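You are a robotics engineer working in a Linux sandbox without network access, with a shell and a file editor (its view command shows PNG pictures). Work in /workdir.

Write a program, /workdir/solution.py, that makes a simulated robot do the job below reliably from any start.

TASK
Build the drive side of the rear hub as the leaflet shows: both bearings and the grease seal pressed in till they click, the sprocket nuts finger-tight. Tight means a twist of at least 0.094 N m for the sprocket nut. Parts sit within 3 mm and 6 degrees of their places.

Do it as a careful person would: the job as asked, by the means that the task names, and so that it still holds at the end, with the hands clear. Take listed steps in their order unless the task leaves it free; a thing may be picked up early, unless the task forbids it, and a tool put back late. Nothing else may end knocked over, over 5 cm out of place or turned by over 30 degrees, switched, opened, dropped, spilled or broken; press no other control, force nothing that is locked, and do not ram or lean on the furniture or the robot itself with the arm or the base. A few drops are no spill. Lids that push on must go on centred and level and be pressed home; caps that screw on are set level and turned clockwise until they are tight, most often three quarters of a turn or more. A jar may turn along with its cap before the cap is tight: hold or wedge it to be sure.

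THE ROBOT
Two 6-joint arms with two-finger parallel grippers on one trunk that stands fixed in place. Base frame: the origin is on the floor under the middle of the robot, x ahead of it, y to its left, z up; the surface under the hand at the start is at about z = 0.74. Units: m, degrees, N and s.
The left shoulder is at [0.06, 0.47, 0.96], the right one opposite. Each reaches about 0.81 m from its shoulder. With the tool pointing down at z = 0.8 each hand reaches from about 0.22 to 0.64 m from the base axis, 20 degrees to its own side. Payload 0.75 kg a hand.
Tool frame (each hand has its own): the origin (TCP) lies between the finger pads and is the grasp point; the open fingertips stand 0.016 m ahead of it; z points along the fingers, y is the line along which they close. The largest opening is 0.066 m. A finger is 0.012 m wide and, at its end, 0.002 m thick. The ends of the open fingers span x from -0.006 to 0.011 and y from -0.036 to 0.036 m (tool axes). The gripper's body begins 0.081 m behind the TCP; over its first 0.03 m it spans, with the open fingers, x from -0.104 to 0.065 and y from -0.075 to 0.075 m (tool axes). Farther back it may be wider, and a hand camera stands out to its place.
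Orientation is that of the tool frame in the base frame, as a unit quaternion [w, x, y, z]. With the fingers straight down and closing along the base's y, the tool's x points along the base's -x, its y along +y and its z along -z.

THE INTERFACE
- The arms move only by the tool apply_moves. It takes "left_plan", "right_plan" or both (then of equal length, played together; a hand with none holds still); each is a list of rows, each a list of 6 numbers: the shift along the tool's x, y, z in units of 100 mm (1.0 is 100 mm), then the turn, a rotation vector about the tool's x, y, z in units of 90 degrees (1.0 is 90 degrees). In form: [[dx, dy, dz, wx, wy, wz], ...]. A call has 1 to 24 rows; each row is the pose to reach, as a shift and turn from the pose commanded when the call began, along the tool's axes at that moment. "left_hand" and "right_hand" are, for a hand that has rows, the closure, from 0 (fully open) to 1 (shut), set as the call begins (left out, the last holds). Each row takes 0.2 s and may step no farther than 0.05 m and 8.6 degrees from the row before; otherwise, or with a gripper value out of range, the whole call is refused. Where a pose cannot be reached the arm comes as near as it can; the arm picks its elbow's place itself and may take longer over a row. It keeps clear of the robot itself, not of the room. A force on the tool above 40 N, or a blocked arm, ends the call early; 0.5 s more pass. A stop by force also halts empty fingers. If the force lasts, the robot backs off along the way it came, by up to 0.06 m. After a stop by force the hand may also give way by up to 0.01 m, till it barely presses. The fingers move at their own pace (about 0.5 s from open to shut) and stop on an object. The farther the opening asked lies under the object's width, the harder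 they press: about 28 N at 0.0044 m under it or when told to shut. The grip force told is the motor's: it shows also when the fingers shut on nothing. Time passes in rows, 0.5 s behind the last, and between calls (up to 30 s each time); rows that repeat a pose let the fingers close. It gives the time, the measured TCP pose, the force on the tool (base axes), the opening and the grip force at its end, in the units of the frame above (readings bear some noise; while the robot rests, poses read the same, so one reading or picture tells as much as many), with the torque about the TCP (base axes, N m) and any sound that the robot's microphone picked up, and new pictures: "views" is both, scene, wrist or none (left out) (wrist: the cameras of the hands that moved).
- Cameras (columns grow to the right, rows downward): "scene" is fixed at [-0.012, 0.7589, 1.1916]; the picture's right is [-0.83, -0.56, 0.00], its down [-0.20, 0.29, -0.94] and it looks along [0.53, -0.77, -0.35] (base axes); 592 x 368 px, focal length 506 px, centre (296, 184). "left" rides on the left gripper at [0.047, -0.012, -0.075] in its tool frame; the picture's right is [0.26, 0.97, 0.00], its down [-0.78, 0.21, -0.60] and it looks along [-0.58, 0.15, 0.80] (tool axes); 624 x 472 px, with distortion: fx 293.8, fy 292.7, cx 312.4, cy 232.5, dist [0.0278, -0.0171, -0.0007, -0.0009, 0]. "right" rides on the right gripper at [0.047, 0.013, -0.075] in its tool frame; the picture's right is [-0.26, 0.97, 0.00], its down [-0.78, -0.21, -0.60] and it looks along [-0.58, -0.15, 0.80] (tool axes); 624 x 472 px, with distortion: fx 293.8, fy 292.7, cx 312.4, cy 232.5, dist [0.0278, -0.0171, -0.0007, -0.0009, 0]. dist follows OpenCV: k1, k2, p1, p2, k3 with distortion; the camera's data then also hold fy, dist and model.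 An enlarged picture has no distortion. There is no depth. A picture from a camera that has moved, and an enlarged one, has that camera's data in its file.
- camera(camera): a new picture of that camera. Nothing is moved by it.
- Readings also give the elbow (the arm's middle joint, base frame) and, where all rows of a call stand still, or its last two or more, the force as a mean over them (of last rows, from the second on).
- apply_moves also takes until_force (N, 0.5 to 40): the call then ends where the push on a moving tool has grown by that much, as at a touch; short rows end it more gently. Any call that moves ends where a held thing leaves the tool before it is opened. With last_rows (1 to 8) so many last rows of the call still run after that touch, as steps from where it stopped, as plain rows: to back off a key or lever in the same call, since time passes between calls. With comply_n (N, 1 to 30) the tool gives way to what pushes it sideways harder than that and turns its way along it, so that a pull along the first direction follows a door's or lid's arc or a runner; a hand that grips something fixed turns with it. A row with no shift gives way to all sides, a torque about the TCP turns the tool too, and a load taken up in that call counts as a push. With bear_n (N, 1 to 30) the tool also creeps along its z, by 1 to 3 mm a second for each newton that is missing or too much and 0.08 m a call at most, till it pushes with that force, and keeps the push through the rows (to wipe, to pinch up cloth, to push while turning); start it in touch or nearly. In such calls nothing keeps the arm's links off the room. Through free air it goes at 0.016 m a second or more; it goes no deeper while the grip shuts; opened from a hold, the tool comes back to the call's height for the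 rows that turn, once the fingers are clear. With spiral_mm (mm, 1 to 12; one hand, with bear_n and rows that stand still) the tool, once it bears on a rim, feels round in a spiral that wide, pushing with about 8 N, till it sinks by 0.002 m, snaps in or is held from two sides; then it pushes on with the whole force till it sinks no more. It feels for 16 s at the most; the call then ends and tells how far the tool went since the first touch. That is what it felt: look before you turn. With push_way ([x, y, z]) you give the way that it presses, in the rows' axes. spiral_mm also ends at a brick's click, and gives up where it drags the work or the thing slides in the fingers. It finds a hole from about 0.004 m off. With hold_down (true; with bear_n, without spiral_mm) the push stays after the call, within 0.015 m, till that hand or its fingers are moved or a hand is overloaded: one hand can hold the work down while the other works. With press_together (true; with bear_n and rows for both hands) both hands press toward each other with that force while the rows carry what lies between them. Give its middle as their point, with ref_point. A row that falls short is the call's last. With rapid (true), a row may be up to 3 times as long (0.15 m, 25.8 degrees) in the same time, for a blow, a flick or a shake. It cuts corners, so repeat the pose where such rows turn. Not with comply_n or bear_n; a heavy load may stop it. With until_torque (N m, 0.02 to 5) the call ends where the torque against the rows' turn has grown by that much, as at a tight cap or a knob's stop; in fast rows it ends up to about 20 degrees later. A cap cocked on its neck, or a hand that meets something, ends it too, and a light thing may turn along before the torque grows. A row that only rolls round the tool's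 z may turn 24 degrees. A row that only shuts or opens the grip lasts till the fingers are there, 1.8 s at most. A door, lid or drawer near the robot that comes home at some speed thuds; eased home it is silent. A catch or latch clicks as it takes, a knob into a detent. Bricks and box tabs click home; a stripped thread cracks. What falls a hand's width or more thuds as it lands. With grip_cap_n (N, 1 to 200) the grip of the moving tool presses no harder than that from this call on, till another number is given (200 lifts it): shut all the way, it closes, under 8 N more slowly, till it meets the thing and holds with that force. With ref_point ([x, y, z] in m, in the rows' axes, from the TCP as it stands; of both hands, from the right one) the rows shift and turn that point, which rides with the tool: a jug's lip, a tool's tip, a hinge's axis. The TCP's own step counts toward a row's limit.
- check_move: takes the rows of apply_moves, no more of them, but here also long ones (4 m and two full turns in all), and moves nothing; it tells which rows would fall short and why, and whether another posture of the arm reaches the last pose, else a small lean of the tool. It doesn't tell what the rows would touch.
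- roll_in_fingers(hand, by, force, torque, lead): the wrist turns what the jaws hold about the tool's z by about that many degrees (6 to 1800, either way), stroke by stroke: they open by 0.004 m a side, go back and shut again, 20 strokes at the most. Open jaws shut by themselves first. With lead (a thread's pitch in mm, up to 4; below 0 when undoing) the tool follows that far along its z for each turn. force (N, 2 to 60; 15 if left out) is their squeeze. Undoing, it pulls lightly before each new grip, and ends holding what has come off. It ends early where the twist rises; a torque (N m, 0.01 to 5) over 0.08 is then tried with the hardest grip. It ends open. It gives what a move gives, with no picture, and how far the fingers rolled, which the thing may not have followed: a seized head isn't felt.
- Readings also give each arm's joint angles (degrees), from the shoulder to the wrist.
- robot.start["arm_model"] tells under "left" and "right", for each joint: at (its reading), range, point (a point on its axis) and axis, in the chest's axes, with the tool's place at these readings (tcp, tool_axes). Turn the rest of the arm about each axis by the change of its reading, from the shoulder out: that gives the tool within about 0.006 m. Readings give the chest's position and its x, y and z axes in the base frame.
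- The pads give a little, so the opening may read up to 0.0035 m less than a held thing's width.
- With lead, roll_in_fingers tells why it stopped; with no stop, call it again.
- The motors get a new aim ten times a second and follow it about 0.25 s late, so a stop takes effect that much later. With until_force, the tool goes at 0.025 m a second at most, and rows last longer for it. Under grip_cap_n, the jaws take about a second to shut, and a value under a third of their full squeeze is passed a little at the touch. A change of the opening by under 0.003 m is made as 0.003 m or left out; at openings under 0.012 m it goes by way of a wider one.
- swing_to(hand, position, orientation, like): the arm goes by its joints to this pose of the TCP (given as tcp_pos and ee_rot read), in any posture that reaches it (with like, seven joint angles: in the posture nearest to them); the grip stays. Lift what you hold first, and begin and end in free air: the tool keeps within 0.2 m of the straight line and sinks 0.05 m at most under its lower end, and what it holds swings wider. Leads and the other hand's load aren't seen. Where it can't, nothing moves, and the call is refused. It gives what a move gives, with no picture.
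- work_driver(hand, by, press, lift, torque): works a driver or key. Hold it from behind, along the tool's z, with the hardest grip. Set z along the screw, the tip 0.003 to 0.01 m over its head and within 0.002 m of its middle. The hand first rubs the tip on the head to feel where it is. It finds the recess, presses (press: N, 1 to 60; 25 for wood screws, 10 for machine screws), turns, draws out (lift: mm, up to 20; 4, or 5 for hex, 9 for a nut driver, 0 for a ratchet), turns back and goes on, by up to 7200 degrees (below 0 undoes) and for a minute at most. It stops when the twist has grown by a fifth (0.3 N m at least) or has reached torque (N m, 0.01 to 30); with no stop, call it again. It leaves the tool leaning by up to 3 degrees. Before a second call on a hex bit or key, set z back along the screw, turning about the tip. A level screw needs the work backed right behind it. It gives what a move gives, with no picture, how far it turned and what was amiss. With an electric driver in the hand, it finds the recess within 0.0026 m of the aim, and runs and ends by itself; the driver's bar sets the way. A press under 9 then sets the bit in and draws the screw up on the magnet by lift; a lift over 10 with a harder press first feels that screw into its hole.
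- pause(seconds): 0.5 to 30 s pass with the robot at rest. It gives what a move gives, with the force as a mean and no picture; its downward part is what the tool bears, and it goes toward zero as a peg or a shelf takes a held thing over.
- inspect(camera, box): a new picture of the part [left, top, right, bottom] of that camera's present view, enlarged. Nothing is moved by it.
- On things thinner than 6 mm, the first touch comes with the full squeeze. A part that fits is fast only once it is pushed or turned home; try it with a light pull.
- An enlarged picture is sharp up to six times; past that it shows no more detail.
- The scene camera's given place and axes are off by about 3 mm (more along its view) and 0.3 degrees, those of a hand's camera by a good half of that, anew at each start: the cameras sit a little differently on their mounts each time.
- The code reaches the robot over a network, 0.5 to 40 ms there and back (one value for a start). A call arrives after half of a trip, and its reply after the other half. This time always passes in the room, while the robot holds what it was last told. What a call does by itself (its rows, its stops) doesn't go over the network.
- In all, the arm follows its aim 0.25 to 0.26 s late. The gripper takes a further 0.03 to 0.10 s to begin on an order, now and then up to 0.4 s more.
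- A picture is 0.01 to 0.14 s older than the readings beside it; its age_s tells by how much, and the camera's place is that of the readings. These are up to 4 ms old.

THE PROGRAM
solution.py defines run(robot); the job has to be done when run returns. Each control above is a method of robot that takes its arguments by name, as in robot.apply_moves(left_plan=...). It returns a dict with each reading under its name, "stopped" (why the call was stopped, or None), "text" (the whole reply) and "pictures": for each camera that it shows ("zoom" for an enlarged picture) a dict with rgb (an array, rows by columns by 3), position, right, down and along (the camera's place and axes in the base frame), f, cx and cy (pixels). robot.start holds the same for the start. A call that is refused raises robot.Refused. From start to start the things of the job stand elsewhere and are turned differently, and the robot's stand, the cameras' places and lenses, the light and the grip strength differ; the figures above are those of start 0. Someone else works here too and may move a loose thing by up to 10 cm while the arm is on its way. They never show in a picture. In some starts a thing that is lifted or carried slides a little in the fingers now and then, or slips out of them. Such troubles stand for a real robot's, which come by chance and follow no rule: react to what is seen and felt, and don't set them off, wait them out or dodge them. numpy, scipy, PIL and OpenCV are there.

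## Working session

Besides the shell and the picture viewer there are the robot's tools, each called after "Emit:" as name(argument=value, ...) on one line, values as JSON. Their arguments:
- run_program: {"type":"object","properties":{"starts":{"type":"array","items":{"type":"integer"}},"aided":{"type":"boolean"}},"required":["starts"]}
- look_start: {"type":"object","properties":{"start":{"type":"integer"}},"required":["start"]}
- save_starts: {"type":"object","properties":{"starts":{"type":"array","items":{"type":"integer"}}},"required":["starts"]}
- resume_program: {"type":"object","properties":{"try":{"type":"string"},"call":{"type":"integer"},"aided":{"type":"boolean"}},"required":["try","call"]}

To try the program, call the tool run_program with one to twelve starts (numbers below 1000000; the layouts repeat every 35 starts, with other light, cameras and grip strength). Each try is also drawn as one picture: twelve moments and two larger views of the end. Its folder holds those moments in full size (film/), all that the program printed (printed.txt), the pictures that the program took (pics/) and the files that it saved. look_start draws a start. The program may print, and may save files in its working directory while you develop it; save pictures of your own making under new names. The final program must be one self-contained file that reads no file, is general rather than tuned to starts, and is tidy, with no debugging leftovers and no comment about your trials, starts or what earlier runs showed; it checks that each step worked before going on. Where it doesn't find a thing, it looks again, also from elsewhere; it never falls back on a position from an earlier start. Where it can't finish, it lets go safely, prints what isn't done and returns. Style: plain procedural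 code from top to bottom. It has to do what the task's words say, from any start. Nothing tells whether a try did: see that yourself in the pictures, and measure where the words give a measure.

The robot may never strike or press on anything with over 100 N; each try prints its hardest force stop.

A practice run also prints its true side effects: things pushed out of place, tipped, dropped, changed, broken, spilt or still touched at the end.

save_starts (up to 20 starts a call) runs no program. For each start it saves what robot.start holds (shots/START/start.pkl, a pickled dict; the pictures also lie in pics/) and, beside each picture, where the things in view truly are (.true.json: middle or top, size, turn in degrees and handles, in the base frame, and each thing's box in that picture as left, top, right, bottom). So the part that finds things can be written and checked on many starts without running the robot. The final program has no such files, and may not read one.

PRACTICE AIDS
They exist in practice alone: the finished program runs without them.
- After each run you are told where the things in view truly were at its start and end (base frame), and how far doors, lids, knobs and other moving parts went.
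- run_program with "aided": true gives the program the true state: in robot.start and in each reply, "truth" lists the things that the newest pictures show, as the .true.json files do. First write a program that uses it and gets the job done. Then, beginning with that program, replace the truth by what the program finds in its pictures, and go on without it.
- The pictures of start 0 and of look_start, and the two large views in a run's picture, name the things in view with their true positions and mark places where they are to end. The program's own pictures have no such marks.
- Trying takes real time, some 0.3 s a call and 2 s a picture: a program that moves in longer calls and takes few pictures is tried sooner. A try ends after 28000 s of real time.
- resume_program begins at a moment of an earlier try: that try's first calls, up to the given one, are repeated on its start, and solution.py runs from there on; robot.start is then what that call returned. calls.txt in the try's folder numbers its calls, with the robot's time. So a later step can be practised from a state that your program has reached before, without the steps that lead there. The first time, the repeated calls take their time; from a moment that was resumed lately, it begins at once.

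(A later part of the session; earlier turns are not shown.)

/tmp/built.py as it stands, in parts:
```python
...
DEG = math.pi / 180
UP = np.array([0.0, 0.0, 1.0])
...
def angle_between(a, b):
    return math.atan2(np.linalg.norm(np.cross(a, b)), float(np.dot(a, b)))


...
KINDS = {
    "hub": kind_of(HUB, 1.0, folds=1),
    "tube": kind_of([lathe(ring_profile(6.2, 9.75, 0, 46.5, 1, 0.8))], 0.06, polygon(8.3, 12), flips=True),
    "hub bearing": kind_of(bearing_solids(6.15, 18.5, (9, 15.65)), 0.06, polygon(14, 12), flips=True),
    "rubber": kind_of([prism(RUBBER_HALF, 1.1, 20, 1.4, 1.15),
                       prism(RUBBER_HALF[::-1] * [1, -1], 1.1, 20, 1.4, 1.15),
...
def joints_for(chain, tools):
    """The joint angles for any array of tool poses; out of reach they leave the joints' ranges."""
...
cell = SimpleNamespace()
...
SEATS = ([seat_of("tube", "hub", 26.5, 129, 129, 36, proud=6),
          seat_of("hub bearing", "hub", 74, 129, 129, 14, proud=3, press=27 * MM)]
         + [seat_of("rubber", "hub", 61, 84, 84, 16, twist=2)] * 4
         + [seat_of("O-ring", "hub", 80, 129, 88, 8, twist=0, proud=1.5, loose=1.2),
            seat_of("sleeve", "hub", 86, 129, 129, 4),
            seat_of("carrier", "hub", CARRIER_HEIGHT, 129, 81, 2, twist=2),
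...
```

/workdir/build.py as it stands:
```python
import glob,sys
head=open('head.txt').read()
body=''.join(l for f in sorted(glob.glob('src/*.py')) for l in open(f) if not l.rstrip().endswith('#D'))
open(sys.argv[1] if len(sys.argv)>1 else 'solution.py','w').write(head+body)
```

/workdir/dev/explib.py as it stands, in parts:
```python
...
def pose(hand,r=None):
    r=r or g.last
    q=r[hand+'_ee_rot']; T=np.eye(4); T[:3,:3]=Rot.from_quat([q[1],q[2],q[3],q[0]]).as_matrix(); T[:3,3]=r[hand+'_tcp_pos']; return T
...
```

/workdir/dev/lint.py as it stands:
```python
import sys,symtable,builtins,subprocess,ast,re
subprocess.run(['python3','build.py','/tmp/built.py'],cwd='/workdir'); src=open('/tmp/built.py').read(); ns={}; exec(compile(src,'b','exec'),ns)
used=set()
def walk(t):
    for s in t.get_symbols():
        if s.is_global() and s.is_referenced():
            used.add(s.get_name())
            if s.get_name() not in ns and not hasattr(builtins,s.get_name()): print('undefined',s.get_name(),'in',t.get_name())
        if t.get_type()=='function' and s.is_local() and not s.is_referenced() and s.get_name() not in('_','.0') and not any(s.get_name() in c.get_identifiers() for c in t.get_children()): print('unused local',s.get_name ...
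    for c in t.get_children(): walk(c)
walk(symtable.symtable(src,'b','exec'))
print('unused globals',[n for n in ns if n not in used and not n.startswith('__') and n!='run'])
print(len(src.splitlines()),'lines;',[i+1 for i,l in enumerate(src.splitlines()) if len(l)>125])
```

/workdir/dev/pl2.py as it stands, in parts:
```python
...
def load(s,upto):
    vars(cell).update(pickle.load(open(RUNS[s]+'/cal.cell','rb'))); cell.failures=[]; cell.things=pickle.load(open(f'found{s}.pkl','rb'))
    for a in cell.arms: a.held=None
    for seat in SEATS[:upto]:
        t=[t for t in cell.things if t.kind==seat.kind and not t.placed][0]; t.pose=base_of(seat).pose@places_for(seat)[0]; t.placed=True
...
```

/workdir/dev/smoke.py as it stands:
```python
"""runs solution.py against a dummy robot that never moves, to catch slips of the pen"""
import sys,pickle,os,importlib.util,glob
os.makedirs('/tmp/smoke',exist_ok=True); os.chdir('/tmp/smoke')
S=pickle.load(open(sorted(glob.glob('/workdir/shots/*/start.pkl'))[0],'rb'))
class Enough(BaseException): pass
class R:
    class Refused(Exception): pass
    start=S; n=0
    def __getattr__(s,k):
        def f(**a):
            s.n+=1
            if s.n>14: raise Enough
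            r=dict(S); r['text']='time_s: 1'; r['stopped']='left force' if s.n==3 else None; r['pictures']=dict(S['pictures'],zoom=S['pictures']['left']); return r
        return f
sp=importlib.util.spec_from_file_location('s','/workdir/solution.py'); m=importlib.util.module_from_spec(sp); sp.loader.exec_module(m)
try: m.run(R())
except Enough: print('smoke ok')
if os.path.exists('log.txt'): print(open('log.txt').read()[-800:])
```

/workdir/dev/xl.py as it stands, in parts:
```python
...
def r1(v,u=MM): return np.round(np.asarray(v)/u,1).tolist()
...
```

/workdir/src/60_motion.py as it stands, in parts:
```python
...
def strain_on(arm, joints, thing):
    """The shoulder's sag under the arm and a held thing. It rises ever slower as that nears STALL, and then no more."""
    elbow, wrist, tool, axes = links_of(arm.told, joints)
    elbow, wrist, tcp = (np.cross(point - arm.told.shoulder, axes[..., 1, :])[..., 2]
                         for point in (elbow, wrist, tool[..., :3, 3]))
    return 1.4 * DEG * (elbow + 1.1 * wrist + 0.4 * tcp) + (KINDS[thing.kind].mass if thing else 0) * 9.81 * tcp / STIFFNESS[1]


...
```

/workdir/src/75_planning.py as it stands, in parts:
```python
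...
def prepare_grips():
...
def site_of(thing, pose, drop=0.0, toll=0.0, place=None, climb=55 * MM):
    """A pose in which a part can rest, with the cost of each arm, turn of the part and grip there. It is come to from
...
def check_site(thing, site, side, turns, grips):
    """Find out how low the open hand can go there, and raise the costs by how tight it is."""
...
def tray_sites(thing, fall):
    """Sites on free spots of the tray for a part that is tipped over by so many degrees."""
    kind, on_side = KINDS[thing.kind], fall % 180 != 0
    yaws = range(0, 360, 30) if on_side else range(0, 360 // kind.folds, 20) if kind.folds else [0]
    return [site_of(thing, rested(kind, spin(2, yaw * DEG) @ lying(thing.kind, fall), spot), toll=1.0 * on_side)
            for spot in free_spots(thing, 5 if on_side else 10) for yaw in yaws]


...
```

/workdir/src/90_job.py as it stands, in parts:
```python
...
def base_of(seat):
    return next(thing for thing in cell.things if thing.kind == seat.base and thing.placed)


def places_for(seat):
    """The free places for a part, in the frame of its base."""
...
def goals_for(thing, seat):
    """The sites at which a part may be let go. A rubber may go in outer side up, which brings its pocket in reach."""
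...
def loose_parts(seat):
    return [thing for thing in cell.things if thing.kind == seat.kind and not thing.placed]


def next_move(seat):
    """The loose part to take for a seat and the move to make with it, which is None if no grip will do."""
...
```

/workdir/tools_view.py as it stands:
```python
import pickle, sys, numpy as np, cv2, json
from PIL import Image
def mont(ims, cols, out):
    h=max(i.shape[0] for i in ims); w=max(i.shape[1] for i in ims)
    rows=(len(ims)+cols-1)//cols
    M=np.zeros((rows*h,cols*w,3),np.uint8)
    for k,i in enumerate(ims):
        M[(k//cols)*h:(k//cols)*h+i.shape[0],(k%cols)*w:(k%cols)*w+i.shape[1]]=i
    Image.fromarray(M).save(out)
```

```bash
cd /workdir && sed -n 26,60p src/80_handling.py && cat src/90_job.py src/85_nuts.py
```

```text
def holds(arm):
    return arm.gap > max(arm.width - 9 * MM, 1.5 * MM)


def see_held(arm):
    """Measure how the part lies in the hand, in which it may have swung. Tells whether it is still there. The O-ring
    rolls between the pads instead, and as easily back, so its roll is left out."""
    if not holds(arm):
        return False
    name, kind = arm.held.kind, KINDS[arm.held.kind]
    view = look(arm, middle_of(name, tool_of(arm) @ arm.grasp), kind.reach + (11 if name == "O-ring" else 5) * MM)
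    pinch, best, squash = TIP - UP * 4 * MM, None, np.eye(4)
    axis, doubts, enough = ([0.6, 0, 0], [6, 5, 2], 0.88) if name == "O-ring" else ([0, 1, 0], [1.5, 5, 1.5], 0.72)
    if name == "seal":
        squash[:3, :3] -= (arm.width - arm.gap) / (2 * kind.radius) * np.outer(arm.grasp[1, :3], arm.grasp[1, :3])

    def swung(grasp, angle):
        return pose_of(pinch, turn(angle * np.array(axis))) @ pose_of(-pinch) @ grasp

    for swing in np.array([0, 10, -10, 22, -22, 36, -36]) * DEG:
        pose = view.tool @ swung(arm.grasp, swing)
        firm = firmness(np.array([2, 0.5, 2]) * MM, np.array(doubts) * DEG, view.tool[:3, :3],
                        carry(view.tool, pinch) - pose[:3, 3])
        found = fit(view, kind.solids, pose @ squash, firm, search=view.focal[0] * 0.035, reaches=(12, 7, 4, 3))
        best = found if best is None or found.share > best.share + 0.03 else best
        if best.share > enough:
            break
    if best.share > 0.55:
        grasp = inverse(view.tool) @ best.pose @ np.linalg.inv(squash)
        arm.grasp = swung(grasp, step_between(grasp, arm.grasp)[3] / axis[0]) if axis[0] else grasp
    return best.share > 0.55


def pick_up(arm, thing, grasp, width, aside=0.0):
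    """Take a part and lift it. The hand may come down so far aside that one finger sweeps the part to its middle."""


# ---------------------------------------------------------------- the job, as the leaflet shows it

def seat_of(kind, base, height, over, entry, drop, twist=7.0, proud=2.5, press=None, loose=0.0):
    """Heights are in mm over the tray: of the part's foot at its place, of what it passes over on its way there, and
    of the entry at which it starts to fit closely. It is let go up to `drop` above its place, and already at the entry
    if it is centred within `loose`."""
    return SimpleNamespace(kind=kind, base=base, height=height * MM, over=over * MM, entry=entry * MM, drop=drop * MM,
                           twist=twist * DEG, proud=proud * MM, press=press, loose=loose * MM)


CARRIER_HEIGHT = 68.8
SEATS = ([seat_of("tube", "hub", 26.5, 129, 129, 36, proud=6),
          seat_of("hub bearing", "hub", 74, 129, 129, 14, proud=3, press=27 * MM)]
         + [seat_of("rubber", "hub", 61, 84, 84, 16, twist=2)] * 4
         + [seat_of("O-ring", "hub", 80, 129, 88, 8, twist=0, proud=1.5, loose=1.2),
            seat_of("sleeve", "hub", 86, 129, 129, 4),
            seat_of("carrier", "hub", CARRIER_HEIGHT, 129, 81, 2, twist=2),
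            seat_of("carrier bearing", "carrier", 88.5, 129, 107.5, 21, proud=3, press=24 * MM),
            seat_of("seal", "carrier", 100.5, 129, 107.5, 9, proud=3, press=32 * MM, loose=0.5),
            seat_of("collar", "hub", 100.5, 129, 129, 8),
            seat_of("sprocket", "carrier", 90.4, 129, 110.5, 22, twist=0, loose=0.7)]
         + [seat_of("nut", "carrier", 96.4 + THREAD / MM, 108.8, 108.8, 2)] * 4)


def base_of(seat):
    return next(thing for thing in cell.things if thing.kind == seat.base and thing.placed)


def places_for(seat):
    """The free places for a part, in the frame of its base."""
    base = base_of(seat)
    height = seat.height - (CARRIER_HEIGHT * MM if seat.base == "carrier" else 0.0)
    radius = {"rubber": 44 * MM, "nut": 50 * MM}.get(seat.kind, 0.0)
    count = 4 if radius else 2 if seat.kind == "sprocket" else 1
    places = [pose_of(radius * heading(k * 90 * DEG) + UP * height, spin(2, k * 90 * DEG)) for k in range(count)]
    if seat.kind == "nut":
        places = [place @ pose_of(rotation=spin(2, yaw * DEG)) for place in places for yaw in range(0, 60, 15)]
    taken = [thing.pose[:2, 3] for thing in cell.things if thing.placed and thing.kind == seat.kind]
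    return [place for place in places if all(np.hypot(*((base.pose @ place)[:2, 3] - at)) > 15 * MM for at in taken)]


def goals_for(thing, seat):
    """The sites at which a part may be let go. A rubber may go in outer side up, which brings its pocket in reach."""
    base, goals = base_of(seat), []
    for place in places_for(seat):
        for roll, rise in ((0, 0), (8, 15), (15, 19), (22, 23), (29, 28), (35, 31)) if seat.kind == "rubber" else ((0, 0),):
            edge = np.array([14 * MM, 0, 0])
            pose = base.pose @ place @ pose_of(edge + UP * rise * MM, spin(1, -roll * DEG)) @ pose_of(-edge)
            climb = seat.over + 20 * MM - pose[2, 3]
            goals.append(site_of(thing, pose, 6 * MM if roll else seat.drop, roll / 8, place, climb))
    return goals


def way_for(thing, seat, by_tray):
    """The moves that bring a part to its seat, if need be by way of the tray, and their cost. A rubber that has
    fallen over is first set on its edge, from where it drops back."""
    goals, falls = goals_for(thing, seat), falls_of(thing) if by_tray else ()
    if thing.kind == "rubber" and len(falls) > 1:
        goals, falls = tray_sites(thing, falls[-2] - 38), falls[-1:]
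    relays = [site for fall in falls for site in tray_sites(thing, fall)]
    return cheapest_way(thing, site_of(thing, thing.pose), goals, relays)


def loose_parts(seat):
    return [thing for thing in cell.things if thing.kind == seat.kind and not thing.placed]


def next_move(seat):
    """The loose part to take for a seat and the move to make with it, which is None if no grip will do."""
    for by_tray, limit in ((False, REGRIP + 4), (True, np.inf)):
        ways = [(*way_for(thing, seat, by_tray), thing) for thing in loose_parts(seat)]
        moves, cost, thing = min(ways, key=lambda way: way[1])
        if cost < limit:
            return thing, moves[0]
    return thing, None


def move_part(thing, seat, move):
    """Make a move with a part. Returns its place if it was let go at its seat."""
    kind, base = KINDS[thing.kind], base_of(seat)
    side, number, here, there = move
    arm, before, after = cell.arms[side], here.cost[side, :, number].argmin(), there.cost[side, :, number].argmin()
    goal, grasp = there.pose @ kind.turns[after], kind.grips[number]
    print('==', thing.kind, arm.hand, np.round(thing.pose[:3, 3] / MM), 't', round(angle_between(thing.pose[:3, 2], UP) / DEG), '->', np.round(goal[:3, 3] / MM), 't', round(angle_between(there.pose[:3, 2], UP) / DEG), 'cost', round(here.cost[side, before, number], 1), round(there.cost[side, after, number], 1), 'tilt', round(angle_between((thing.pose @ kind.turns[before] @ grasp)[:3, 2], -UP) / DEG), round(angle_between((goal @ grasp)[:3, 2], -UP) / DEG), 'w', kind.widths[number] / MM, 'rise', round(there.rise[side, after, number] / MM))  #D
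    thing.pose = thing.pose @ kind.turns[before]
    pick = thing.pose @ grasp
    if not pick_up(arm, thing, grasp, kind.widths[number]):
        print('   PICK FAILED', round(arm.gap / MM, 1), bool(arm.held))  #D
        cell.failures.append(pick)
    elif there.place is None:
        put_on_tray(arm, goal @ grasp)
    elif set_down(arm, base, inverse(base.pose) @ goal, seat, there.rise[side, after, number] - 1.5 * MM):
        return there.place
    else:
        print('   SET DOWN FAILED', round(arm.gap / MM, 1))  #D
        cell.failures.append(goal @ grasp)
    return None


def free_part(thing, seat):
    """Deal with a part that no proper grip reaches. Returns its place if it lies at its seat; if not, it is taken
    anyhow."""
    for place in places_for(seat):
        off = middle_of(thing.kind, thing.pose) - middle_of(thing.kind, base_of(seat).pose @ place)
        if np.hypot(*off[:2]) < 6 * MM and look_down_on(arm_for(thing.pose[:3, 3]), thing.pose[:3, 3], 0.17):
            return place
    plan = plan_fetch(thing)
    print('== fetch', thing.kind, np.round(thing.pose[:3, 3] / MM), plan and (plan[0].hand, plan[3:]))  #D
    if plan:
        cell.failures.append(thing.pose @ plan[2] @ pose_of((0, plan[4], 0)))
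        pick_up(*plan)
    return None


def fit_part(seat):
    """Bring a part to its seat and make it fast there. Tells whether that was seen to have worked."""
    base = base_of(seat)
    for _ in range(12):
        if not loose_parts(seat):
            search_again([seat.kind], [np.zeros(3)])
        if not loose_parts(seat):
            break
        thing, move = next_move(seat)
        place = move_part(thing, seat, move) if move else free_part(thing, seat)
        arm = next((arm for arm in cell.arms if not arm.parked), cell.arms[0])
        if arm.held:
            put_away(arm)
        if place is None:
            find_again(thing)
        elif push_home(arm, thing, base, place, seat):
            thing.placed, thing.pose = True, thing.pose if seat.kind == "carrier" else base.pose @ place
            return seat.kind != "nut" or any(screw_down(thing, base, place[:3, 3] - UP * THREAD) for _ in range(4))
        else:  #D
            print('   NOT HOME')  #D
    return False


def take_stock():
    """Find the hub with both arms, learn their errors from it, and find the parts. Tells whether the hub showed."""
    for arm in cell.arms:
        park(arm)
    for arm in cell.arms:
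        if not (find_hub(arm) and calibrate(arm) or find_hub(arm) and calibrate(arm)):
            return False
    search(CIRCLES, [np.array([-0.03, y, 0]) for y in (-0.23, 0.23)], 1)
    search(KINDS, PATCHES, 1)
    search_again(KINDS, [np.zeros(3)])
    return True


def run(robot):
    set_up(robot)
    prepare_grips()
    left = list(SEATS)
    try:
        if take_stock():
            while left and fit_part(left[0]):
                left.pop(0)
    except (robot.Refused, ValueError, IndexError, cv2.error) as trouble:
        print("Stopped by:", trouble)
        import traceback; traceback.print_exc(file=__import__('sys').stdout)  #D
    for arm in cell.arms:
        if arm.held:
            put_away(arm)
        if not arm.parked:
            park(arm)
    print("Not done: " + ", ".join(seat.kind for seat in left) if left else "The drive side of the hub is built.")


# ---------------------------------------------------------------- turning nuts
# The studs lie too far off for an upright tool, so the hand leans, and swings about the stud stroke by stroke.

FACE = 60 * DEG
NUT_OPENING = 21 * MM
PITCH = 1.25 * MM
THREAD = 7.7 * MM
TIGHT = 0.094
# Kinds of stroke: its length and the bank of the jaws, in degrees, and how much worse it is than the first.
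STROKES = [(60, 0, 0), (52, 0, 0.7), (44, 0, 1.5), (44, -6, 4), (44, 6, 4), (44, -10, 5), (44, 10, 5)]


def plan_strokes(nut, foot):
    """The best arm and grip for turning a nut that ends with its foot at a point, and the bearings of the jaws at the
    two ends of a stroke. Shut jaws set a nut square to them, so any stroke of well over half a face will do."""
    level, _, costs = map(np.array, zip(*pinches(13, (3, 4.5), (5.5,), tilts=range(0, 67, 3))))
    balls, bodies, best, plan = hand_cloud(NUT_OPENING), obstacles(nut), np.inf, None
    for (span, bank, toll), arm in itertools.product(STROKES, cell.arms):
        if toll >= best:
            break
        grips = pose_of(UP * 6 * MM, turn([bank * DEG, 0, 0])) @ pose_of(-UP * 6 * MM) @ level
        bearings = (np.arange(0, 360, 4)[:, None] - np.linspace(0, span, 9)) * DEG
        ways = np.array([[pose_of(foot, spin(2, bearing)) for bearing in stroke] for stroke in bearings])
        tools = (ways @ grips[:, None, None]).reshape(-1, 9, 4, 4)
        cost = toll + np.repeat(4 * costs, len(ways)) + posture_cost(arm, tools[:, ::4], 13 * MM).max(1)
        sights = foot + np.linspace(0.1, 0.9, 17)[:, None, None] * ((tools[:, 4] @ arm.mount)[:, :3, 3] - foot)
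        cost += 3 * ((np.hypot(sights[..., 0], sights[..., 1]) < 20 * MM) & (sights[..., 2] < 125 * MM)).any(0)
        for k in np.argsort(cost):
            if cost[k] >= best:
                break
            joints = joints_for(arm.true, tools[k])
            if joint_margin(joints).min() > 3 * DEG and np.abs(np.diff(joints, axis=0)).max() < 0.5 * span * DEG:
                room = room_for(arm, joints, balls, bodies, 2 * MM).min()
                if room > -3 * MM and cost[k] + 2 - room / MM < best:
                    best, plan = cost[k] + 2 - room / MM, (arm, grips[k // len(ways)], *bearings[k % len(ways), [0, -1]])
    return plan


def see_nut(arm, nut, base, stud):
    """Measure how a nut stands on its stud, and from that how the carrier has turned. Tells whether it is there."""
    foot, along = carry(base.pose, stud), unit(np.cross(UP, carry(base.pose, stud)))
    view = look(arm, foot + UP * 8 * MM, 22 * MM)
    firm = firmness(np.array([1.5, 1.5, 3]) * MM, np.array([1, 1, 10]) * DEG)
    for play in (0, 3.5, -3.5):
        poses = [pose_of(foot + (UP * rise + along * play) * MM, spin(2, yaw * DEG))
                 for rise in (0, 3, 6, 9) for yaw in range(0, 60, 15)]
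        found = best_fit(view, KINDS["nut"].solids, poses, lambda _: firm, obstacles(nut), view.focal[0] * 0.025)
        print('   nut', round(found.share, 2), np.round((found.pose[:3, 3] - foot) / MM, 1), round(bearing_of(found.pose[:3, 0]) / DEG % 60), round(wrapped(bearing_of(found.pose[:3, 3]), 90 * DEG) / DEG, 1))  #D
        if found.share > 0.6:
            turn_base(base, (found.pose[:3, 3] - foot) @ along / (50 * MM))
            nut.pose = found.pose
            return True
    return False


def screw_down(nut, base, stud):
    """Turn a nut down its stud until the shut jaws slip round it. Tells whether it ended low and tight."""
    plan = plan_strokes(nut, carry(base.pose, stud))
    if plan is None:
        return False
    arm, grasp, first, last = plan
    sprocket = next(thing for thing in cell.things if thing.kind == "sprocket")
    anchor, at = inverse(grasp)[:3, 3], (first + last) / 2
    print('== screw', arm.hand, np.round(nut.pose[:2, 3] / MM), round(first / DEG % 360), round((first - last) / DEG), 'tilt', round(angle_between(grasp[:3, 2], -UP) / DEG), 'bank', round(grasp[2, 1] / DEG), 'toe', round(carry(grasp, TOES)[:, 2].min() / MM, 1))  #D

    def astray():
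        """The way from the nut to where it is with the carrier in the middle of its play."""
        proper = 50 * MM * heading(round(bearing_of(nut.pose[:3, 3]) / (90 * DEG)) * 90 * DEG)
        return (base.pose[:3, 3] + proper - nut.pose[:3, 3]) * [1, 1, 0]

    def tool_for(bearing, rise=0.0):
        return pose_of(nut.pose[:3, 3] + astray().clip(-0.8 * MM, 0.8 * MM) + UP * rise, spin(2, bearing)) @ grasp

    def height():
        return nut.pose[2, 3] - carry(base.pose, stud)[2]

    def past_square(bearing):
        return wrapped(bearing_of(nut.pose[:3, 0]) - bearing, FACE)

    def swing(end, gap, push=0.0):
        nonlocal at
        bearings, at = np.linspace(at, end, 1 + math.ceil(abs(end - at) / (7.6 * DEG))), end
        follow(arm, [within_reach(arm, tool_for(bearing)) for bearing in bearings], gap > 0,
               bearing_load(arm, anchor, push), **open_to(arm, gap))

    def stroke(start, end):
        swing(start, NUT_OPENING)
        settle(arm, tool_for(start), anchor, 1.6 * MM, 1.4 * MM, tries=3)
        swing(end, 0.0, 1.5 * (height() > 6 * MM))
        nut.pose = shifted(nut.pose, -UP * np.clip(height(), 0, PITCH * FACE / (2 * math.pi)))

    def seen():
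        swing((first + last) / 2, NUT_OPENING)
        return see_nut(arm, nut, base, stud)

    def holds_fast():
        """A tight nut stays behind the jaws, and winds up the hand's joint, which springs back as they open."""
        end = min(np.arange(last, first - 8 * DEG, DEG), key=lambda end: abs(past_square(end) - 18 * DEG))
        stroke(min(first, end + 18 * DEG), end)
        before, wound, gripped = bearing_of(nut.pose[:3, 0]), arm.joints[5], arm.gap > 11 * MM
        w0, g0 = arm.wrench[5], arm.gap  #D
        grip(arm, NUT_OPENING)
        twist = (arm.joints[5] - wound) * STIFFNESS[5] / -grasp[2, 2]
        print('   twist', round(twist, 2), round(w0 - arm.wrench[5], 2), round(past_square(end) / DEG), round(g0 / MM, 1))  #D
        return seen() and gripped and abs(past_square(before)) < 6 * DEG and twist > TIGHT

    def draw_to_middle():
        square = np.clip(at + past_square(at), last, first)
        stroke(square, square)
        settle(arm, shifted(tool_for(square), 0.7 * astray()), anchor, 0.6 * MM, 2 * MM, tries=5)
        grip(arm, NUT_OPENING)
        print('   centre')  #D

    take_turn(arm)
    travel(arm, within_reach(arm, tool_for(at, 30 * MM)), **open_to(arm, WIDEST))
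    register(arm, sprocket, carry(base.pose, stud))
    if not see_nut(arm, nut, base, stud):
        cell.failures.append(tool_for(at))
        return False
    grip(arm, NUT_OPENING)
    slide(arm, tool_for(at), pace=5 * MM)
    tight, idle = False, 0
    while idle < 6 and not tight:
        start, before = min(first, last + 5 * DEG + past_square(last + 5 * DEG) % FACE), height()
        for _ in range(math.ceil(np.clip(height() / PITCH + 0.2, 0.3, 0.99) * 2 * math.pi / FACE)):
            stroke(start, last)
            start = first
        if not seen():
            break
        idle += height() > before - 0.4 * PITCH
        tight = height() < 1.2 * MM and holds_fast()
    for _ in range(3):
        if tight and np.linalg.norm(astray()) > 1.5 * MM:
            draw_to_middle()
            seen()
    slide(arm, tool_for(at, 45 * MM), pace=7 * MM)
    grip(arm, WIDEST)
    cell.failures += [] if tight else [tool_for(first), tool_for(last)]
    return tight
```

```bash
cd /workdir && cat src/60_motion.py; cat dev/pl1.py dev/pl2.py
```

```text
# ---------------------------------------------------------------- moving a soft arm

WIDEST = 66 * MM
STIFFNESS = np.array([0.75, 4.6, 3.96, 0.18, 0.65, 0.18]) / DEG
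LEAST_STEP = np.array([0.1, 0.25, 0.3, 0.35, 0.27, 0.2]) * DEG
STALL = 2.16 * DEG
cell = SimpleNamespace()


def command(name, **arguments):
    reply = getattr(cell.robot, name)(**arguments)
    take_readings(reply)
    return reply


def take_readings(reply):
    for arm in cell.arms:
        arm.joints, arm.read_mount = read_joints(arm, reply), None
        arm.gap = reply[arm.hand + "_finger_gap"]
        arm.wrench = np.r_[reply[arm.hand + "_wrist_force"], reply[arm.hand + "_wrist_torque"]]
        if reply["stopped"] and arm.hand in reply["stopped"]:
            arm.aim, arm.astray = read_pose(reply, arm.hand), True
        elif arm.hand + " hand out of reach" in reply["text"]:
            arm.aim, arm.astray = tool_at(arm.told, arm.joints - dead_band(arm, arm.joints)[0]), True
    cell.clicks += any(line.startswith("heard") and ("snap" in line or "click" in line)
                       for line in reply["text"].splitlines())


def tool_of(arm, joints=None):
    """Where the tool truly is at these readings of the joints."""
    return tool_at(arm.true, arm.joints if joints is None else joints)


def dead_band(arm, joints):
    """Middle and half width of the band in which each joint rests off its aim, from its sag and its friction."""
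    elbow, wrist, tool, _ = links_of(arm.told, joints)
    load = -0.9 * sum(jacobian(arm.told, joints, point)[2] * (np.arange(6) < count) for point, count in (
        ((arm.told.shoulder + elbow) / 2, 2), ((elbow + wrist) / 2, 3), (wrist + 0.08 * tool[:3, 2], 6)))
    middle = np.array([0, 1.55, 0.9, 9.8, 1.3, 0]) * load * DEG
    if arm.held:
        weight = KINDS[arm.held.kind].mass * 9.81
        middle -= weight * jacobian(arm.told, joints, (tool @ arm.grasp)[:3, 3])[2] / STIFFNESS
    return middle + arm.bias, np.array([0.16, 0.2 + 0.5 * abs(middle[1]) / DEG, 0.36, 0.17, 0.19, 0.15]) * DEG


def strain_on(arm, joints, thing):
    """The shoulder's sag under the arm and a held thing. It rises ever slower as that nears STALL, and then no more."""
    elbow, wrist, tool, axes = links_of(arm.told, joints)
    elbow, wrist, tcp = (np.cross(point - arm.told.shoulder, axes[..., 1, :])[..., 2]
                         for point in (elbow, wrist, tool[..., :3, 3]))
    return 1.4 * DEG * (elbow + 1.1 * wrist + 0.4 * tcp) + (KINDS[thing.kind].mass if thing else 0) * 9.81 * tcp / STIFFNESS[1]


def paced(arm, path):
    """The path with steps put in where the shoulder has to rise slowly. Where it can't rise, a small rise is left out,
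    and with a larger one there is no path."""
    steps = [arm.joints]
    for joints in path:
        last, spare = steps[-1], STALL - strain_on(arm, steps[-1], arm.held)
        rise = max(0.0, last[1] - joints[1])
        if spare < 0 and rise > 2 * DEG:
            return []
        joints = joints + np.eye(6)[1] * rise * (spare < 0)
        steps += list(np.linspace(last, joints, 2 + int((last[1] - joints[1]).clip(0) / max(4 * spare, 0.3 * DEG)))[1:])
    return steps[1:]


def spaced(arm, corners, pace):
    """Joint angles along a path, about `pace` apart at the tool; the first corner is left out."""
    path = []
    for start, end in zip(corners, corners[1:]):
        tools = tool_at(arm.told, start + np.linspace(0, 1, 9)[:, None] * (end - start))
        steps = np.array([step_between(a, b) for a, b in zip(tools, tools[1:])]) * 8
        count = math.ceil(max(np.linalg.norm(steps[:, :3], axis=1).max() / pace, 1e-3,
                              np.linalg.norm(steps[:, 3:], axis=1).max() / (7.8 * DEG)))
        path += [start + (end - start) * (k + 1) / count for k in range(count)]
    return path


def play(arm, aims, **options):
    """Send joint aims as rows, rounded as the robot rounds them, which keeps its aim known. Tells whether they all
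    ran. A warning that the held part is gone doesn't end the move, as a soft part also sets it off."""
    aims, warnings = list(aims), 0
    while aims:
        aims = spaced(arm, [joints_for(arm.told, arm.aim)] + aims, 46 * MM)
        part, aims, rows = np.array(aims[:24]), aims[24:], []
        for step in inverse(arm.aim) @ tool_at(arm.told, part):
            twist = np.round(turn_vector(step[:3, :3]) / (90 * DEG), 3)
            rotation = turn(twist * 90 * DEG)
            shift = np.round((step[:3, 3] + arm.told.lengths[2] * (rotation[:, 2] - step[:3, 2])) * 10, 3)
            rows.append(shift.tolist() + twist.tolist())
        arm.aim = arm.aim @ pose_of(shift / 10, rotation)
        reply = command("apply_moves", views="none", **{arm.hand + "_plan": rows}, **options)
        if "out of reach" in reply["text"]:
            return False
        if reply["stopped"]:
            warnings += 1
            if "left the tool" not in reply["stopped"] or warnings > 3:
                return False
            cell.mishaps.append(carry(tool_of(arm), TIP))
            aims = list(part[effort(arm, part + dead_band(arm, arm.joints)[0]).argmin():]) + aims
    return True


def follow(arm, path, free=True, load=0.0, **options):
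    """Take the joints along a path of readings, leading each through its dead band and by the give that a load
    (joint torques) causes. In free air, learn where the bands lie."""
    path, aims, previous = paced(arm, path), [], arm.joints
    lead = joints_for(arm.told, arm.aim) - arm.joints + dead_band(arm, arm.joints)[0]
    for joints in path:
        middle, half = dead_band(arm, joints)
        way = (joints - previous) / (0.03 * DEG)
        lead = np.clip(lead, -half, half)
        lead = lead + np.minimum(np.abs(way), 1) * (np.sign(way) * half - lead)
        aims.append(joints - middle + lead + load / STIFFNESS)
        before, previous = previous, joints
    done = bool(aims) and play(arm, aims, **options)
    if done and free:
        middle, half = dead_band(arm, arm.joints)
        lag, moved = arm.joints - joints_for(arm.told, arm.aim) - middle, arm.joints - before
        slid = (np.abs(moved) > 0.4 * LEAST_STEP) & ((len(path) == 1) | (moved * way > 0) & (np.abs(way) > 1))
        arm.bias = arm.bias + 0.45 * (lag - np.where(slid, -np.sign(moved) * half, np.clip(lag, -half, half)))
    return done


def miss_of(arm, goal, point):
    tool = tool_of(arm)
    return np.r_[carry(goal, point) - carry(tool, point), turn_vector(goal[:3, :3] @ tool[:3, :3].T)]


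def correction(arm, goal, point):
    """Joint steps that mend a small miss. A joint sticks and then jumps, so as few as will do are used."""
    weights = 1 / np.r_[0.4 * MM, 0.4 * MM, 0.8 * MM, [0.6 * DEG] * 3]
    slopes = jacobian(arm.true, arm.joints, carry(tool_of(arm), point)) * weights[:, None]
    miss, choices = miss_of(arm, goal, point) * weights, []
    stalled = strain_on(arm, arm.joints, arm.held) > STALL
    for used in itertools.product((0, 1), repeat=6):
        chosen = slopes * used
        step = np.linalg.solve(chosen.T @ chosen + np.eye(6) / (2 * DEG) ** 2, chosen.T @ miss)
        step = np.sign(step) * np.maximum(np.abs(step), 0.8 * LEAST_STEP) * used
        if not (stalled and step[1] < 0):
            choices.append((((miss - slopes @ step) ** 2).sum() + ((0.35 * chosen * LEAST_STEP) ** 2).sum(), step))
    return min(choices, key=lambda choice: choice[0])[1]


def settle(arm, goal, point=(0, 0, 0.012), aside=0.7 * MM, along=1.2 * MM, about=1.5 * DEG, tries=8):
    """Close in on a pose until a point of the tool is within `aside` across and `along` in height, and the tool is
    turned about the vertical by less than `about`."""
    for attempt in range(tries + 1):
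        miss, slack = miss_of(arm, goal, point), 1 + 0.06 * attempt
        if (np.hypot(*miss[:2]) < aside * slack and abs(miss[2]) < along * slack and abs(miss[5]) < about * slack
                and np.linalg.norm(miss[3:]) < 1.5 * DEG):
            return True
        step = correction(arm, goal, point)
        step /= max(1.0, np.abs(step).max() / (6 * DEG))
        joints = np.clip(arm.joints + step, LOW_JOINTS - 3 * DEG, HIGH_JOINTS + np.array([3, 0, 3, 3, 3, 3]) * DEG)
        if attempt == tries or not follow(arm, [joints]):
            return False


def within_reach(arm, tool):
    """Joint readings for a pose, drawn in toward the shoulder if the arm is too short."""
    upper, lower, hand = arm.true.lengths
    reach = tool[:3, 3] - hand * tool[:3, 2] - arm.true.shoulder
    longest = upper ** 2 + lower ** 2 + 2 * upper * lower * math.cos(LOW_JOINTS[2] + arm.true.offsets[2])
    excess = max(0.0, math.hypot(*reach[:2]) - math.sqrt(longest - reach[2] ** 2))
    return np.clip(joints_for(arm.true, shifted(tool, -excess * heading(bearing_of(reach)))), LOW_JOINTS, HIGH_JOINTS)


def slide(arm, goal, pace=20 * MM, free=True, **options):
    """Move the tool in a straight line."""
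    start = tool_of(arm)
    step = step_between(start, goal)
    count = math.ceil(max(np.linalg.norm(step[:3]) / pace, np.linalg.norm(step[3:]) / (7 * DEG), 1e-3))
    path = [within_reach(arm, nudged(start, step * (k + 1) / count)) for k in range(count)]
    return follow(arm, path, free, **options)


def open_to(arm, gap):
    return {arm.hand + "_hand": float(np.clip(1 - gap / WIDEST, 0, 1))}


def grip(arm, gap, force=200):
    """Set the opening. With a capped force the jaws are slow, and get more time."""
    options = {arm.hand + "_plan": [[0] * 6], **open_to(arm, gap)}
    for _ in range(1 if force == 200 else 3):
        command("apply_moves", views="none", grip_cap_n=force, **options)


def off_trunk(arm, joints):
    """How far the hand's body is from the front of the robot's own trunk, taken as a plane that leans back."""
    reach = np.array([1, 0, 0.25]) @ tool_at(arm.told, joints)[:, :3]
    return (reach[:, :3] @ BODY_BALLS[:, :3].T + reach[:, 3:] - BODY_BALLS[:, 3]).min(1) - 0.386


def room_for(arm, joints, balls, bodies, enough=12 * MM, floor=True):
    """The clearance of the forearm and of balls that ride on the tool, for an array of joint readings."""
    if len(joints) > 60:
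        return np.concatenate([room_for(arm, part, balls, bodies, enough, floor) for part in np.array_split(joints, 2)])
    elbow, wrist, tools, _ = links_of(arm.true, joints)
    forearm = wrist[:, None] + np.array([0.15, 0.3, 0.45, 0.6])[:, None] * (elbow - wrist)[:, None]
    clouds = np.concatenate([balls[..., :3] @ np.swapaxes(tools[:, :3, :3], 1, 2) + tools[:, None, :3, 3], forearm], 1)
    radii = np.r_[balls.reshape((-1,) + balls.shape[-2:])[0, :, 3], [38 * MM] * 4]
    room = np.minimum(clearance(clouds, radii, bodies, enough), off_trunk(arm, joints))
    return np.minimum(room, (clouds[..., 2] - radii - floor_under(clouds, 1 * MM)).min(1)) if floor else room


def moving_balls(arm):
    balls = hand_cloud(arm.gap)
    if arm.held:
        points = carry(arm.grasp, KINDS[arm.held.kind].skin)
        balls = np.vstack([balls, np.c_[points, np.zeros(len(points))]])
    return balls


def raised(arm, joints, balls, level):
    tool = tool_of(arm, joints)
    rise = level - (carry(tool, balls[:, :3])[:, 2] - balls[:, 3]).min()
    return within_reach(arm, shifted(tool, UP * rise)) if rise > 0 else joints


def route(arm, goal):
    """The corners of a path to these joint readings that leads over everything in between."""
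    balls, bodies = moving_balls(arm), obstacles(arm.held)
    needed = min(20 * MM, room_for(arm, np.array([arm.joints, goal]), balls, bodies, 20 * MM).min()) - 1 * MM
    straight = [arm.joints] + spaced(arm, [arm.joints, goal], 40 * MM)
    for level in TABLE + np.array([0, 50, 80, 120, 150, 180, 210, 240]) * MM:
        corners = [arm.joints] + [raised(arm, joints, balls, level) for joints in straight] + [goal]
        corners = [joints for k, joints in enumerate(corners) if k == 0 or np.any(joints != corners[k - 1])]
        path = np.array(spaced(arm, corners, 15 * MM) + [goal])
        away = np.minimum(*(np.linalg.norm((tool_of(arm, path) - tool_of(arm, end))[:, :3, 3], axis=1)
                            for end in (arm.joints, goal)))
        if np.all(room_for(arm, path, balls, bodies, 20 * MM) > np.minimum(needed + 0.2 * away, 19 * MM)):
            break
    return corners


def travel(arm, goal, **options):
    """Take the arm to these joint readings; after a stop it rises and goes on slowly. Tells whether it got there."""
    arm.parked = False
    arm.bias = arm.bias * (arm.astray or np.abs(goal - arm.joints).max() < 20 * DEG)
    for pace in (42 * MM, 15 * MM):
        if follow(arm, spaced(arm, route(arm, goal), pace) + [goal], **options):
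            return True
        slide(arm, shifted(tool_of(arm), UP * 25 * MM), pace=8 * MM)
    return False


def park(arm):
    """Fold the arm away on its own side; a swing there also makes its aim known again."""
    joints = np.array([-8 * np.sign(arm.told.shoulder[1]), -8, 95, 0, 85, np.clip(arm.joints[5] / DEG, -150, 150)]) * DEG
    travel(arm, joints)
    arm.parked = True
    if arm.astray:
        tool = tool_at(arm.told, joints)
        position, (x, y, z, w) = np.round(tool[:3, 3], 3), np.round(Rotation.from_matrix(tool[:3, :3]).as_quat(), 3)
        command("swing_to", hand=arm.hand, position=position.tolist(), orientation=[float(v) for v in (w, x, y, z)])
        arm.aim = pose_of(position, Rotation.from_quat([x, y, z, w]).as_matrix())
        arm.bias, arm.astray = np.zeros(6), False


def take_turn(arm):
    for other in cell.arms:
        if other is not arm and not other.parked:
            park(other)
from seq import *
from dv import *
import multiprocessing as mp
def one(s):
    prepare_grips(); vars(cell).update(pickle.load(open(RUNS[s]+'/cal.cell','rb'))); cell.failures=[]; cell.things=pickle.load(open(f'found{s}.pkl','rb')); out=[]; t0=time.time()
    for a in cell.arms: a.held=None
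    for seat in SEATS:
        for it in range(5):
            ch=next_move(seat)
            L=[t for t in cell.things if t.kind==seat.kind and not t.placed]
            if ch[1] is None:
                t1=time.time(); p=plan_fetch(ch[0]); out.append(f'fetch {time.time()-t1:.0f}s '+str(p and (p[0].hand,r1(p[3:]),np.round(joints_for(p[0].true,ch[0].pose@p[2]@pose_of((0,p[4],0)))/DEG).tolist())))
                out.append(f'NONE {seat.kind} '+str([(np.round(t.pose[:3,3]/MM).tolist(),round(angle_between(t.pose[:3,2],UP)/DEG)) for t in L]))
                if L: L[0].placed=True; L[0].pose=base_of(seat).pose@places_for(seat)[0]
                break
            th,(side,g,a,b)=ch; K=KINDS[th.kind]; ta=a.cost[side,:,g].argmin(); tb=b.cost[side,:,g].argmin(); A=a.pose@K.turns[ta]@K.grips[g]; B=b.pose@K.turns[tb]@K.grips[g]
            t=round(angle_between(th.pose[:3,2],UP)/DEG); c=a.cost[side,ta,g]+b.cost[side,tb,g]; wo=way_out(th)
            if b.place is None or 10<t<170 or c>6 or wo.any(): out.append(f"{th.kind} t{t}>{'seat' if b.place is not None else 'tray t%d'%round(angle_between(b.pose[:3,2],UP)/DEG)} {HANDS[side][0]} c{c:.1f} tilt{angle_between(A[:3,2],-UP)/DEG:.0f}/{angle_between(B[:3,2],-UP)/DEG:.0f} w{K.widths[g]/MM:.0f}"+(f' out{r1(wo)}' if wo.any() else ''))
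            if b.place is None:
                th.pose=b.pose
                if th.kind=='rubber' and 20<angle_between(b.pose[:3,2],UP)/DEG<50: th.pose=rested(K,spin(2,bearing_of(b.pose[:3,1])-90*DEG),b.pose[:3,3])
            else:
                th.pose=base_of(seat).pose@b.place; th.placed=True
                if th.kind=='nut':
                    p=plan_strokes(th,th.pose[:3,3]-UP*THREAD)
                    if p is None or p[2]-p[3]<50*DEG: out.append('strokes '+(str(round((p[2]-p[3])/DEG)) if p else 'NONE'))
                break
    print(s,f'{time.time()-t0:.0f}s',' | '.join(out),flush=True)
if __name__=='__main__': mp.Pool(2).map(one,[int(a) for a in sys.argv[1:]] or sorted(RUNS),1)
from seq import *
from dv import *
prepare_grips()
def load(s,upto):
    vars(cell).update(pickle.load(open(RUNS[s]+'/cal.cell','rb'))); cell.failures=[]; cell.things=pickle.load(open(f'found{s}.pkl','rb'))
    for a in cell.arms: a.held=None
    for seat in SEATS[:upto]:
        t=[t for t in cell.things if t.kind==seat.kind and not t.placed][0]; t.pose=base_of(seat).pose@places_for(seat)[0]; t.placed=True
if __name__=='__main__':
  for s in (3,13,18):
    load(s,0); t=max([t for t in cell.things if t.kind=='rubber'],key=lambda t:t.pose[1,3]); print(s,r1(t.pose[:3,3]),'yaw',round(bearing_of(t.pose[:3,0])/DEG),'gap',r1(.3784-carry(t.pose,KINDS['rubber'].skin)[:,1].max()),[(o.kind,r1(o.pose[:3,3])) for o in cell.things if 0<np.linalg.norm(o.pose[:3,3]-t.pose[:3,3])<.09])
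  for s in (9,18):
   for upto in (0,13):
    load(s,upto); t=max([t for t in cell.things if t.kind=='nut'],key=lambda t:t.pose[0,3]); m=middle_of('nut',t.pose); print(s,upto,r1(m),'axis',round(bearing_of(t.pose[:3,2])/DEG),'x',round(bearing_of(t.pose[:3,0])/DEG))
    for arm in cell.arms:
        out=[]
        for across in range(0,180,10):
            G=pinches(15,(1.5,),(2.5,),across=across,tilts=range(-66,67,3),frame=pose_of(m*[1,1,0]+UP*TABLE)); T=np.array([g[0] for g in G])
            c=posture_cost(arm,T,.015); ok=np.isfinite(c)
            if ok.any():
                r=room_for(arm,joints_for(arm.true,T[ok]),hand_cloud(.023),obstacles(t)); tl=np.array([angle_between(x[:3,2],-UP)/DEG for x in T[ok]])
                out.append(f'{across}:{tl.min():.0f}-{tl.max():.0f} r{r.max()/MM:.0f}')
        print('  ',arm.hand,' '.join(out))
```

```bash
cd /workdir/dev && export OMP_NUM_THREADS=1 && python3 lint.py; timeout 200 python3 smoke.py | tail -5; cat > pl7.py <<'EOF'
from seq import *
from dv import *
prepare_grips()
import sys
def show(path,k):
    vars(cell).update(pickle.load(open(path,'rb'))); cell.failures=[]
    for a in cell.arms: a.held=None
    for seat in SEATS[k:13]:
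        for it in range(4):
            t0=time.time(); th,mv=next_move(seat)
            if mv is None: print('  NONE',seat.kind); th.placed=True; th.pose=base_of(seat).pose@places_for(seat)[0]; break
            side,g,a,b=mv; K=KINDS[th.kind]; ta=a.cost[side,:,g].argmin(); tb=b.cost[side,:,g].argmin(); A=a.pose@K.turns[ta]@K.grips[g]; B=b.pose@K.turns[tb]@K.grips[g]; arm=cell.arms[side]
            if seat.kind in('carrier','sprocket'): print(' ',seat.kind,arm.hand,r1(a.pose[:3,3]),'->',r1(b.pose[:3,3]),f'c {a.cost[side,ta,g]:.1f} {b.cost[side,tb,g]:.1f} tilt {angle_between(A[:3,2],-UP)/DEG:.0f} strain',[round(float(strain_on(arm,joints_for(arm.true,X),th)/DEG),2) for X in (A,B)],f'{time.time()-t0:.0f}s',flush=True)
            th.pose=b.pose
            if b.place is not None: th.pose=base_of(seat).pose@b.place; th.placed=True; break
for p,k in (('062_start7/s7',8),('062_start2/s7',8),('062_start13/s7',8),('062_start17/s7',8)):
    print(p); show(f'/workdir/runs/{p}.cell',k)
EOF
timeout 500 python3 pl7.py
```

```text
undefined k in top
undefined y in top
undefined share in top
undefined radius in top
undefined x in top
undefined side in top
undefined stud in top
unused local k in genexpr
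unused local radius in polygon
unused local angle in polygon
unused local middle in polygon
unused local outward in edges_of
unused local gap in finger_sections
unused local side in finger_sections
unused local z in finger_sections
unused local y0 in finger_sections
unused local y1 in finger_sections
unused local y0 in hand_balls
unused local y1 in hand_balls
unused local normals in pixel_slopes
unused local base in pixel_slopes
unused local firm_for in best_fit
unused local screens in best_fit
unused local ignored in obstacles
unused local level in route
unused local slant in calibrate
unused local scale in calibrate
unused local paint in blobs_in
unused local points in covered
unused local eye in covered
unused local anyhow in lies_of
unused local axis in leans_at
unused local names in identify
unused local tolls in easiest_of
unused local yaws in tray_sites
unused local loose in way_out
unused local tool in hover_over
unused local yaws in put_away
unused local leans in see_placed
unused local yaws in see_placed
unused local play in see_nut
unused local height in places_for
unused local taken in places_for
unused local seat in loose_parts
unused local by_tray in next_move
unused globals []
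2268 lines; [745, 1271, 1275, 1295, 1439, 1774]
smoke ok
  !! 3 apply_moves left force
     at ['follow', 'travel', 'park', 'run', '<module>'] right [0.282, -0.0599, 1.0854] [61.5, 24.6, 0.0, 50.4, 0.1, 105.7, 61.1] [0.5, 1.5, 0.3] 0.066

062_start7/s7
  NONE carrier
  sprocket left [-108.1, -269.5, 9.8] -> [0.0, 0.0, 90.4] c 80.4 3.3 tilt 48 strain [2.31, 1.89] 2s
062_start2/s7
  carrier right [60.0, -224.9, 0.2] -> [0.0, 0.0, 68.8] c 3.4 4.8 tilt 45 strain [1.82, 2.11] 0s
  sprocket right [-107.7, -270.0, 9.9] -> [0.0, 0.0, 90.4] c 0.9 5.2 tilt 45 strain [1.67, 2.37] 2s
062_start13/s7
  carrier left [45.0, -185.3, 0.0] -> [0.0, 0.0, 68.8] c 0.9 0.7 tilt 39 strain [1.9, 1.59] 0s
  sprocket left [-107.2, -270.1, 9.9] -> [0.0, 0.0, 90.4] c 4.3 3.3 tilt 48 strain [1.96, 1.75] 10s
062_start17/s7
  carrier right [44.9, -185.1, 0.1] -> [0.0, 0.0, 68.8] c 3.1 4.3 tilt 57 strain [1.91, 2.12] 0s
  sprocket right [-106.7, -269.4, 9.8] -> [0.0, 0.0, 90.4] c 0.9 5.0 tilt 45 strain [1.74, 2.35] 2s
```

```bash
cd /workdir/dev && export OMP_NUM_THREADS=1 && tail -30 ../runs/062_start7/log.txt | cut -c1-220; cat > pl8.py <<'EOF'
from seq import *
from dv import *
prepare_grips()
vars(cell).update(pickle.load(open('/workdir/runs/062_start7/s7.cell','rb'))); cell.failures=[]
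print([(t.kind,r1(t.pose[:3,3])) for t in cell.things if not t.placed])
for k in (8,12):
    seat=SEATS[k]; th=loose_parts(seat)[0]; K=KINDS[th.kind]
    def info(s):
        out=[]
        for side in (0,1):
            T,G=np.nonzero(np.isfinite(s.cost[side]))
            if len(T):
                o=np.argsort(s.cost[side,T,G])[:600]; check_site(th,s,side,T[o],G[o])
            c=np.where(s.checked[side],s.cost[side],np.inf).min(0)
            tl=np.array([round(angle_between(g[:3,2],-UP)/DEG) for g in K.grips])
            out.append(f'{HANDS[side]} {c.min():.1f} tilts {sorted(set(tl[np.isfinite(c)].tolist()))} n{len(T)}')
        return ' | '.join(out)
    print(seat.kind,'start',info(site_of(th,th.pose)))
    for g in goals_for(th,seat): print('goal',info(g))
    for s in tray_sites(th,0)[::1 if k==12 else 5]: print(r1(s.pose[:3,3]),info(s))
    if k==8:
        for seat in SEATS[8:12]:
            t=loose_parts(seat)[0]; t.pose=base_of(seat).pose@places_for(seat)[0]; t.placed=True
EOF
timeout 500 python3 pl8.py
```

```text
   in [ 0.9 -0.2  0.9] [-1.1  0.8 -7.1] 6.0
   rise 0.3 -1.5
   seen sleeve 0.99 209 [ 0.3 -0.1 -0.1  0.2 -0.   0. ]
DONE sleeve sim 540 real 1040 call 354
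== fetch carrier [  44. -185.    0.] None
   refound ['carrier [45.3, -185.4, 20.0] t0 0.96'] sim 547 real 1048 call 362
== fetch carrier [  45. -185.    0.] None
   refound ['carrier [44.8, -185.3, 21.3] t1 0.66'] sim 554 real 1055 call 370
== fetch carrier [  45. -185.    1.] None
   refound ['carrier [45.3, -185.4, 20.0] t0 0.96'] sim 560 real 1063 call 378
== fetch carrier [  45. -185.    0.] None
   refound ['carrier [45.4, -185.5, 20.0] t0 0.96'] sim 567 real 1072 call 386
== fetch carrier [  45. -185.    0.] None
   refound ['carrier [45.5, -185.6, 20.2] t0 0.89'] sim 574 real 1079 call 394
== fetch carrier [  46. -186.    0.] None
   refound ['carrier [45.5, -185.8, 20.0] t0 0.95'] sim 581 real 1087 call 402
== fetch carrier [  46. -186.    0.] None
   refound ['carrier [45.3, -185.4, 20.1] t0 0.95'] sim 588 real 1095 call 410
== fetch carrier [  45. -185.    0.] None
   refound ['carrier [45.3, -185.8, 20.0] t0 0.97'] sim 597 real 1107 call 422
== fetch carrier [  45. -186.    0.] None
   refound ['carrier [45.6, -185.7, 20.7] t1 0.80'] sim 604 real 1115 call 430
== fetch carrier [  46. -186.    1.] None
   refound ['carrier [45.4, -185.4, 20.0] t0 0.95'] sim 614 real 1128 call 442
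== fetch carrier [  45. -185.    0.] None
   refound ['carrier [45.4, -185.5, 20.0] t0 0.96'] sim 623 real 1141 call 454
== fetch carrier [  45. -186.    0.] None
   refound ['carrier [45.1, -185.4, 20.1] t0 0.96'] sim 626 real 1144 call 458
FAILED carrier sim 626 real 1144 call 458
Not done: carrier, carrier bearing, seal, collar, sprocket, nut, nut, nut, nut
[('carrier', [44.3, -185.2, 0.2]), ('sprocket', [-108.1, -269.5, 9.8]), ('seal', [37.1, -323.9, 0.2]), ('carrier bearing', [-80.6, -154.0, 0.0]), ('nut', [-48.1, 268.2, 0.0]), ('nut', [-184.1, 225.6, 0.0]), ('driver', [-139.6, 300.4, 0.0]), ('nut', [-124.7, -97.2, 0.0]), ('collar', [-128.6, 127.8, 0.0]), ('nut', [-179.1, -8.7, 0.0])]Traceback (most recent call last):
  File "/workdir/dev/pl8.py", line 18, in <module>
    print(seat.kind,'start',info(site_of(th,th.pose)))
                            ~~~~^^^^^^^^^^^^^^^^^^^^^
  File "/workdir/dev/pl8.py", line 13, in info
    o=np.argsort(s.cost[side,T,G])[:600]; check_site(th,s,side,T[o],G[o])
                                          ~~~~~~~~~~^^^^^^^^^^^^^^^^^^^^^
  File "/workdir/src/75_planning.py", line 126, in check_site
    left = np.flatnonzero(room(slice(None), 0, balls, [(kind.solids, site.pose)]) > 0.8 * MM)
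                          ~~~~^^^^^^^^^^^^^^^^^^^^^^^^^^^^^^^^^^^^^^^^^^^^^^^^^^^
  File "/workdir/src/75_planning.py", line 123, in room
    return np.where(joint_margin(joints) > 2 * DEG, room_for(arm, joints, cloud[which], bodies, 3 * MM, floor), -1)
                                                    ~~~~~~~~^^^^^^^^^^^^^^^^^^^^^^^^^^^^^^^^^^^^^^^^^^^^^^^^^^
  File "/workdir/src/60_motion.py", line 201, in room_for
    return np.concatenate([room_for(arm, part, balls, bodies, enough, floor) for part in np.array_split(joints, 2)])
                           ~~~~~~~~^^^^^^^^^^^^^^^^^^^^^^^^^^^^^^^^^^^^^^^^^
  File "/workdir/src/60_motion.py", line 204, in room_for
    clouds = np.concatenate([balls[..., :3] @ np.swapaxes(tools[:, :3, :3], 1, 2) + tools[:, None, :3, 3], forearm], 1)
                             ~~~~~~~~~~~~~~~^~~~~~~~~~~~~~~~~~~~~~~~~~~~~~~~~~~~~
ValueError: operands could not be broadcast together with remapped shapes [original->remapped]: (81,374,3)->(81,newaxis,newaxis) (41,3,3)->(41,newaxis,newaxis)  and requested shape (374,3)
```

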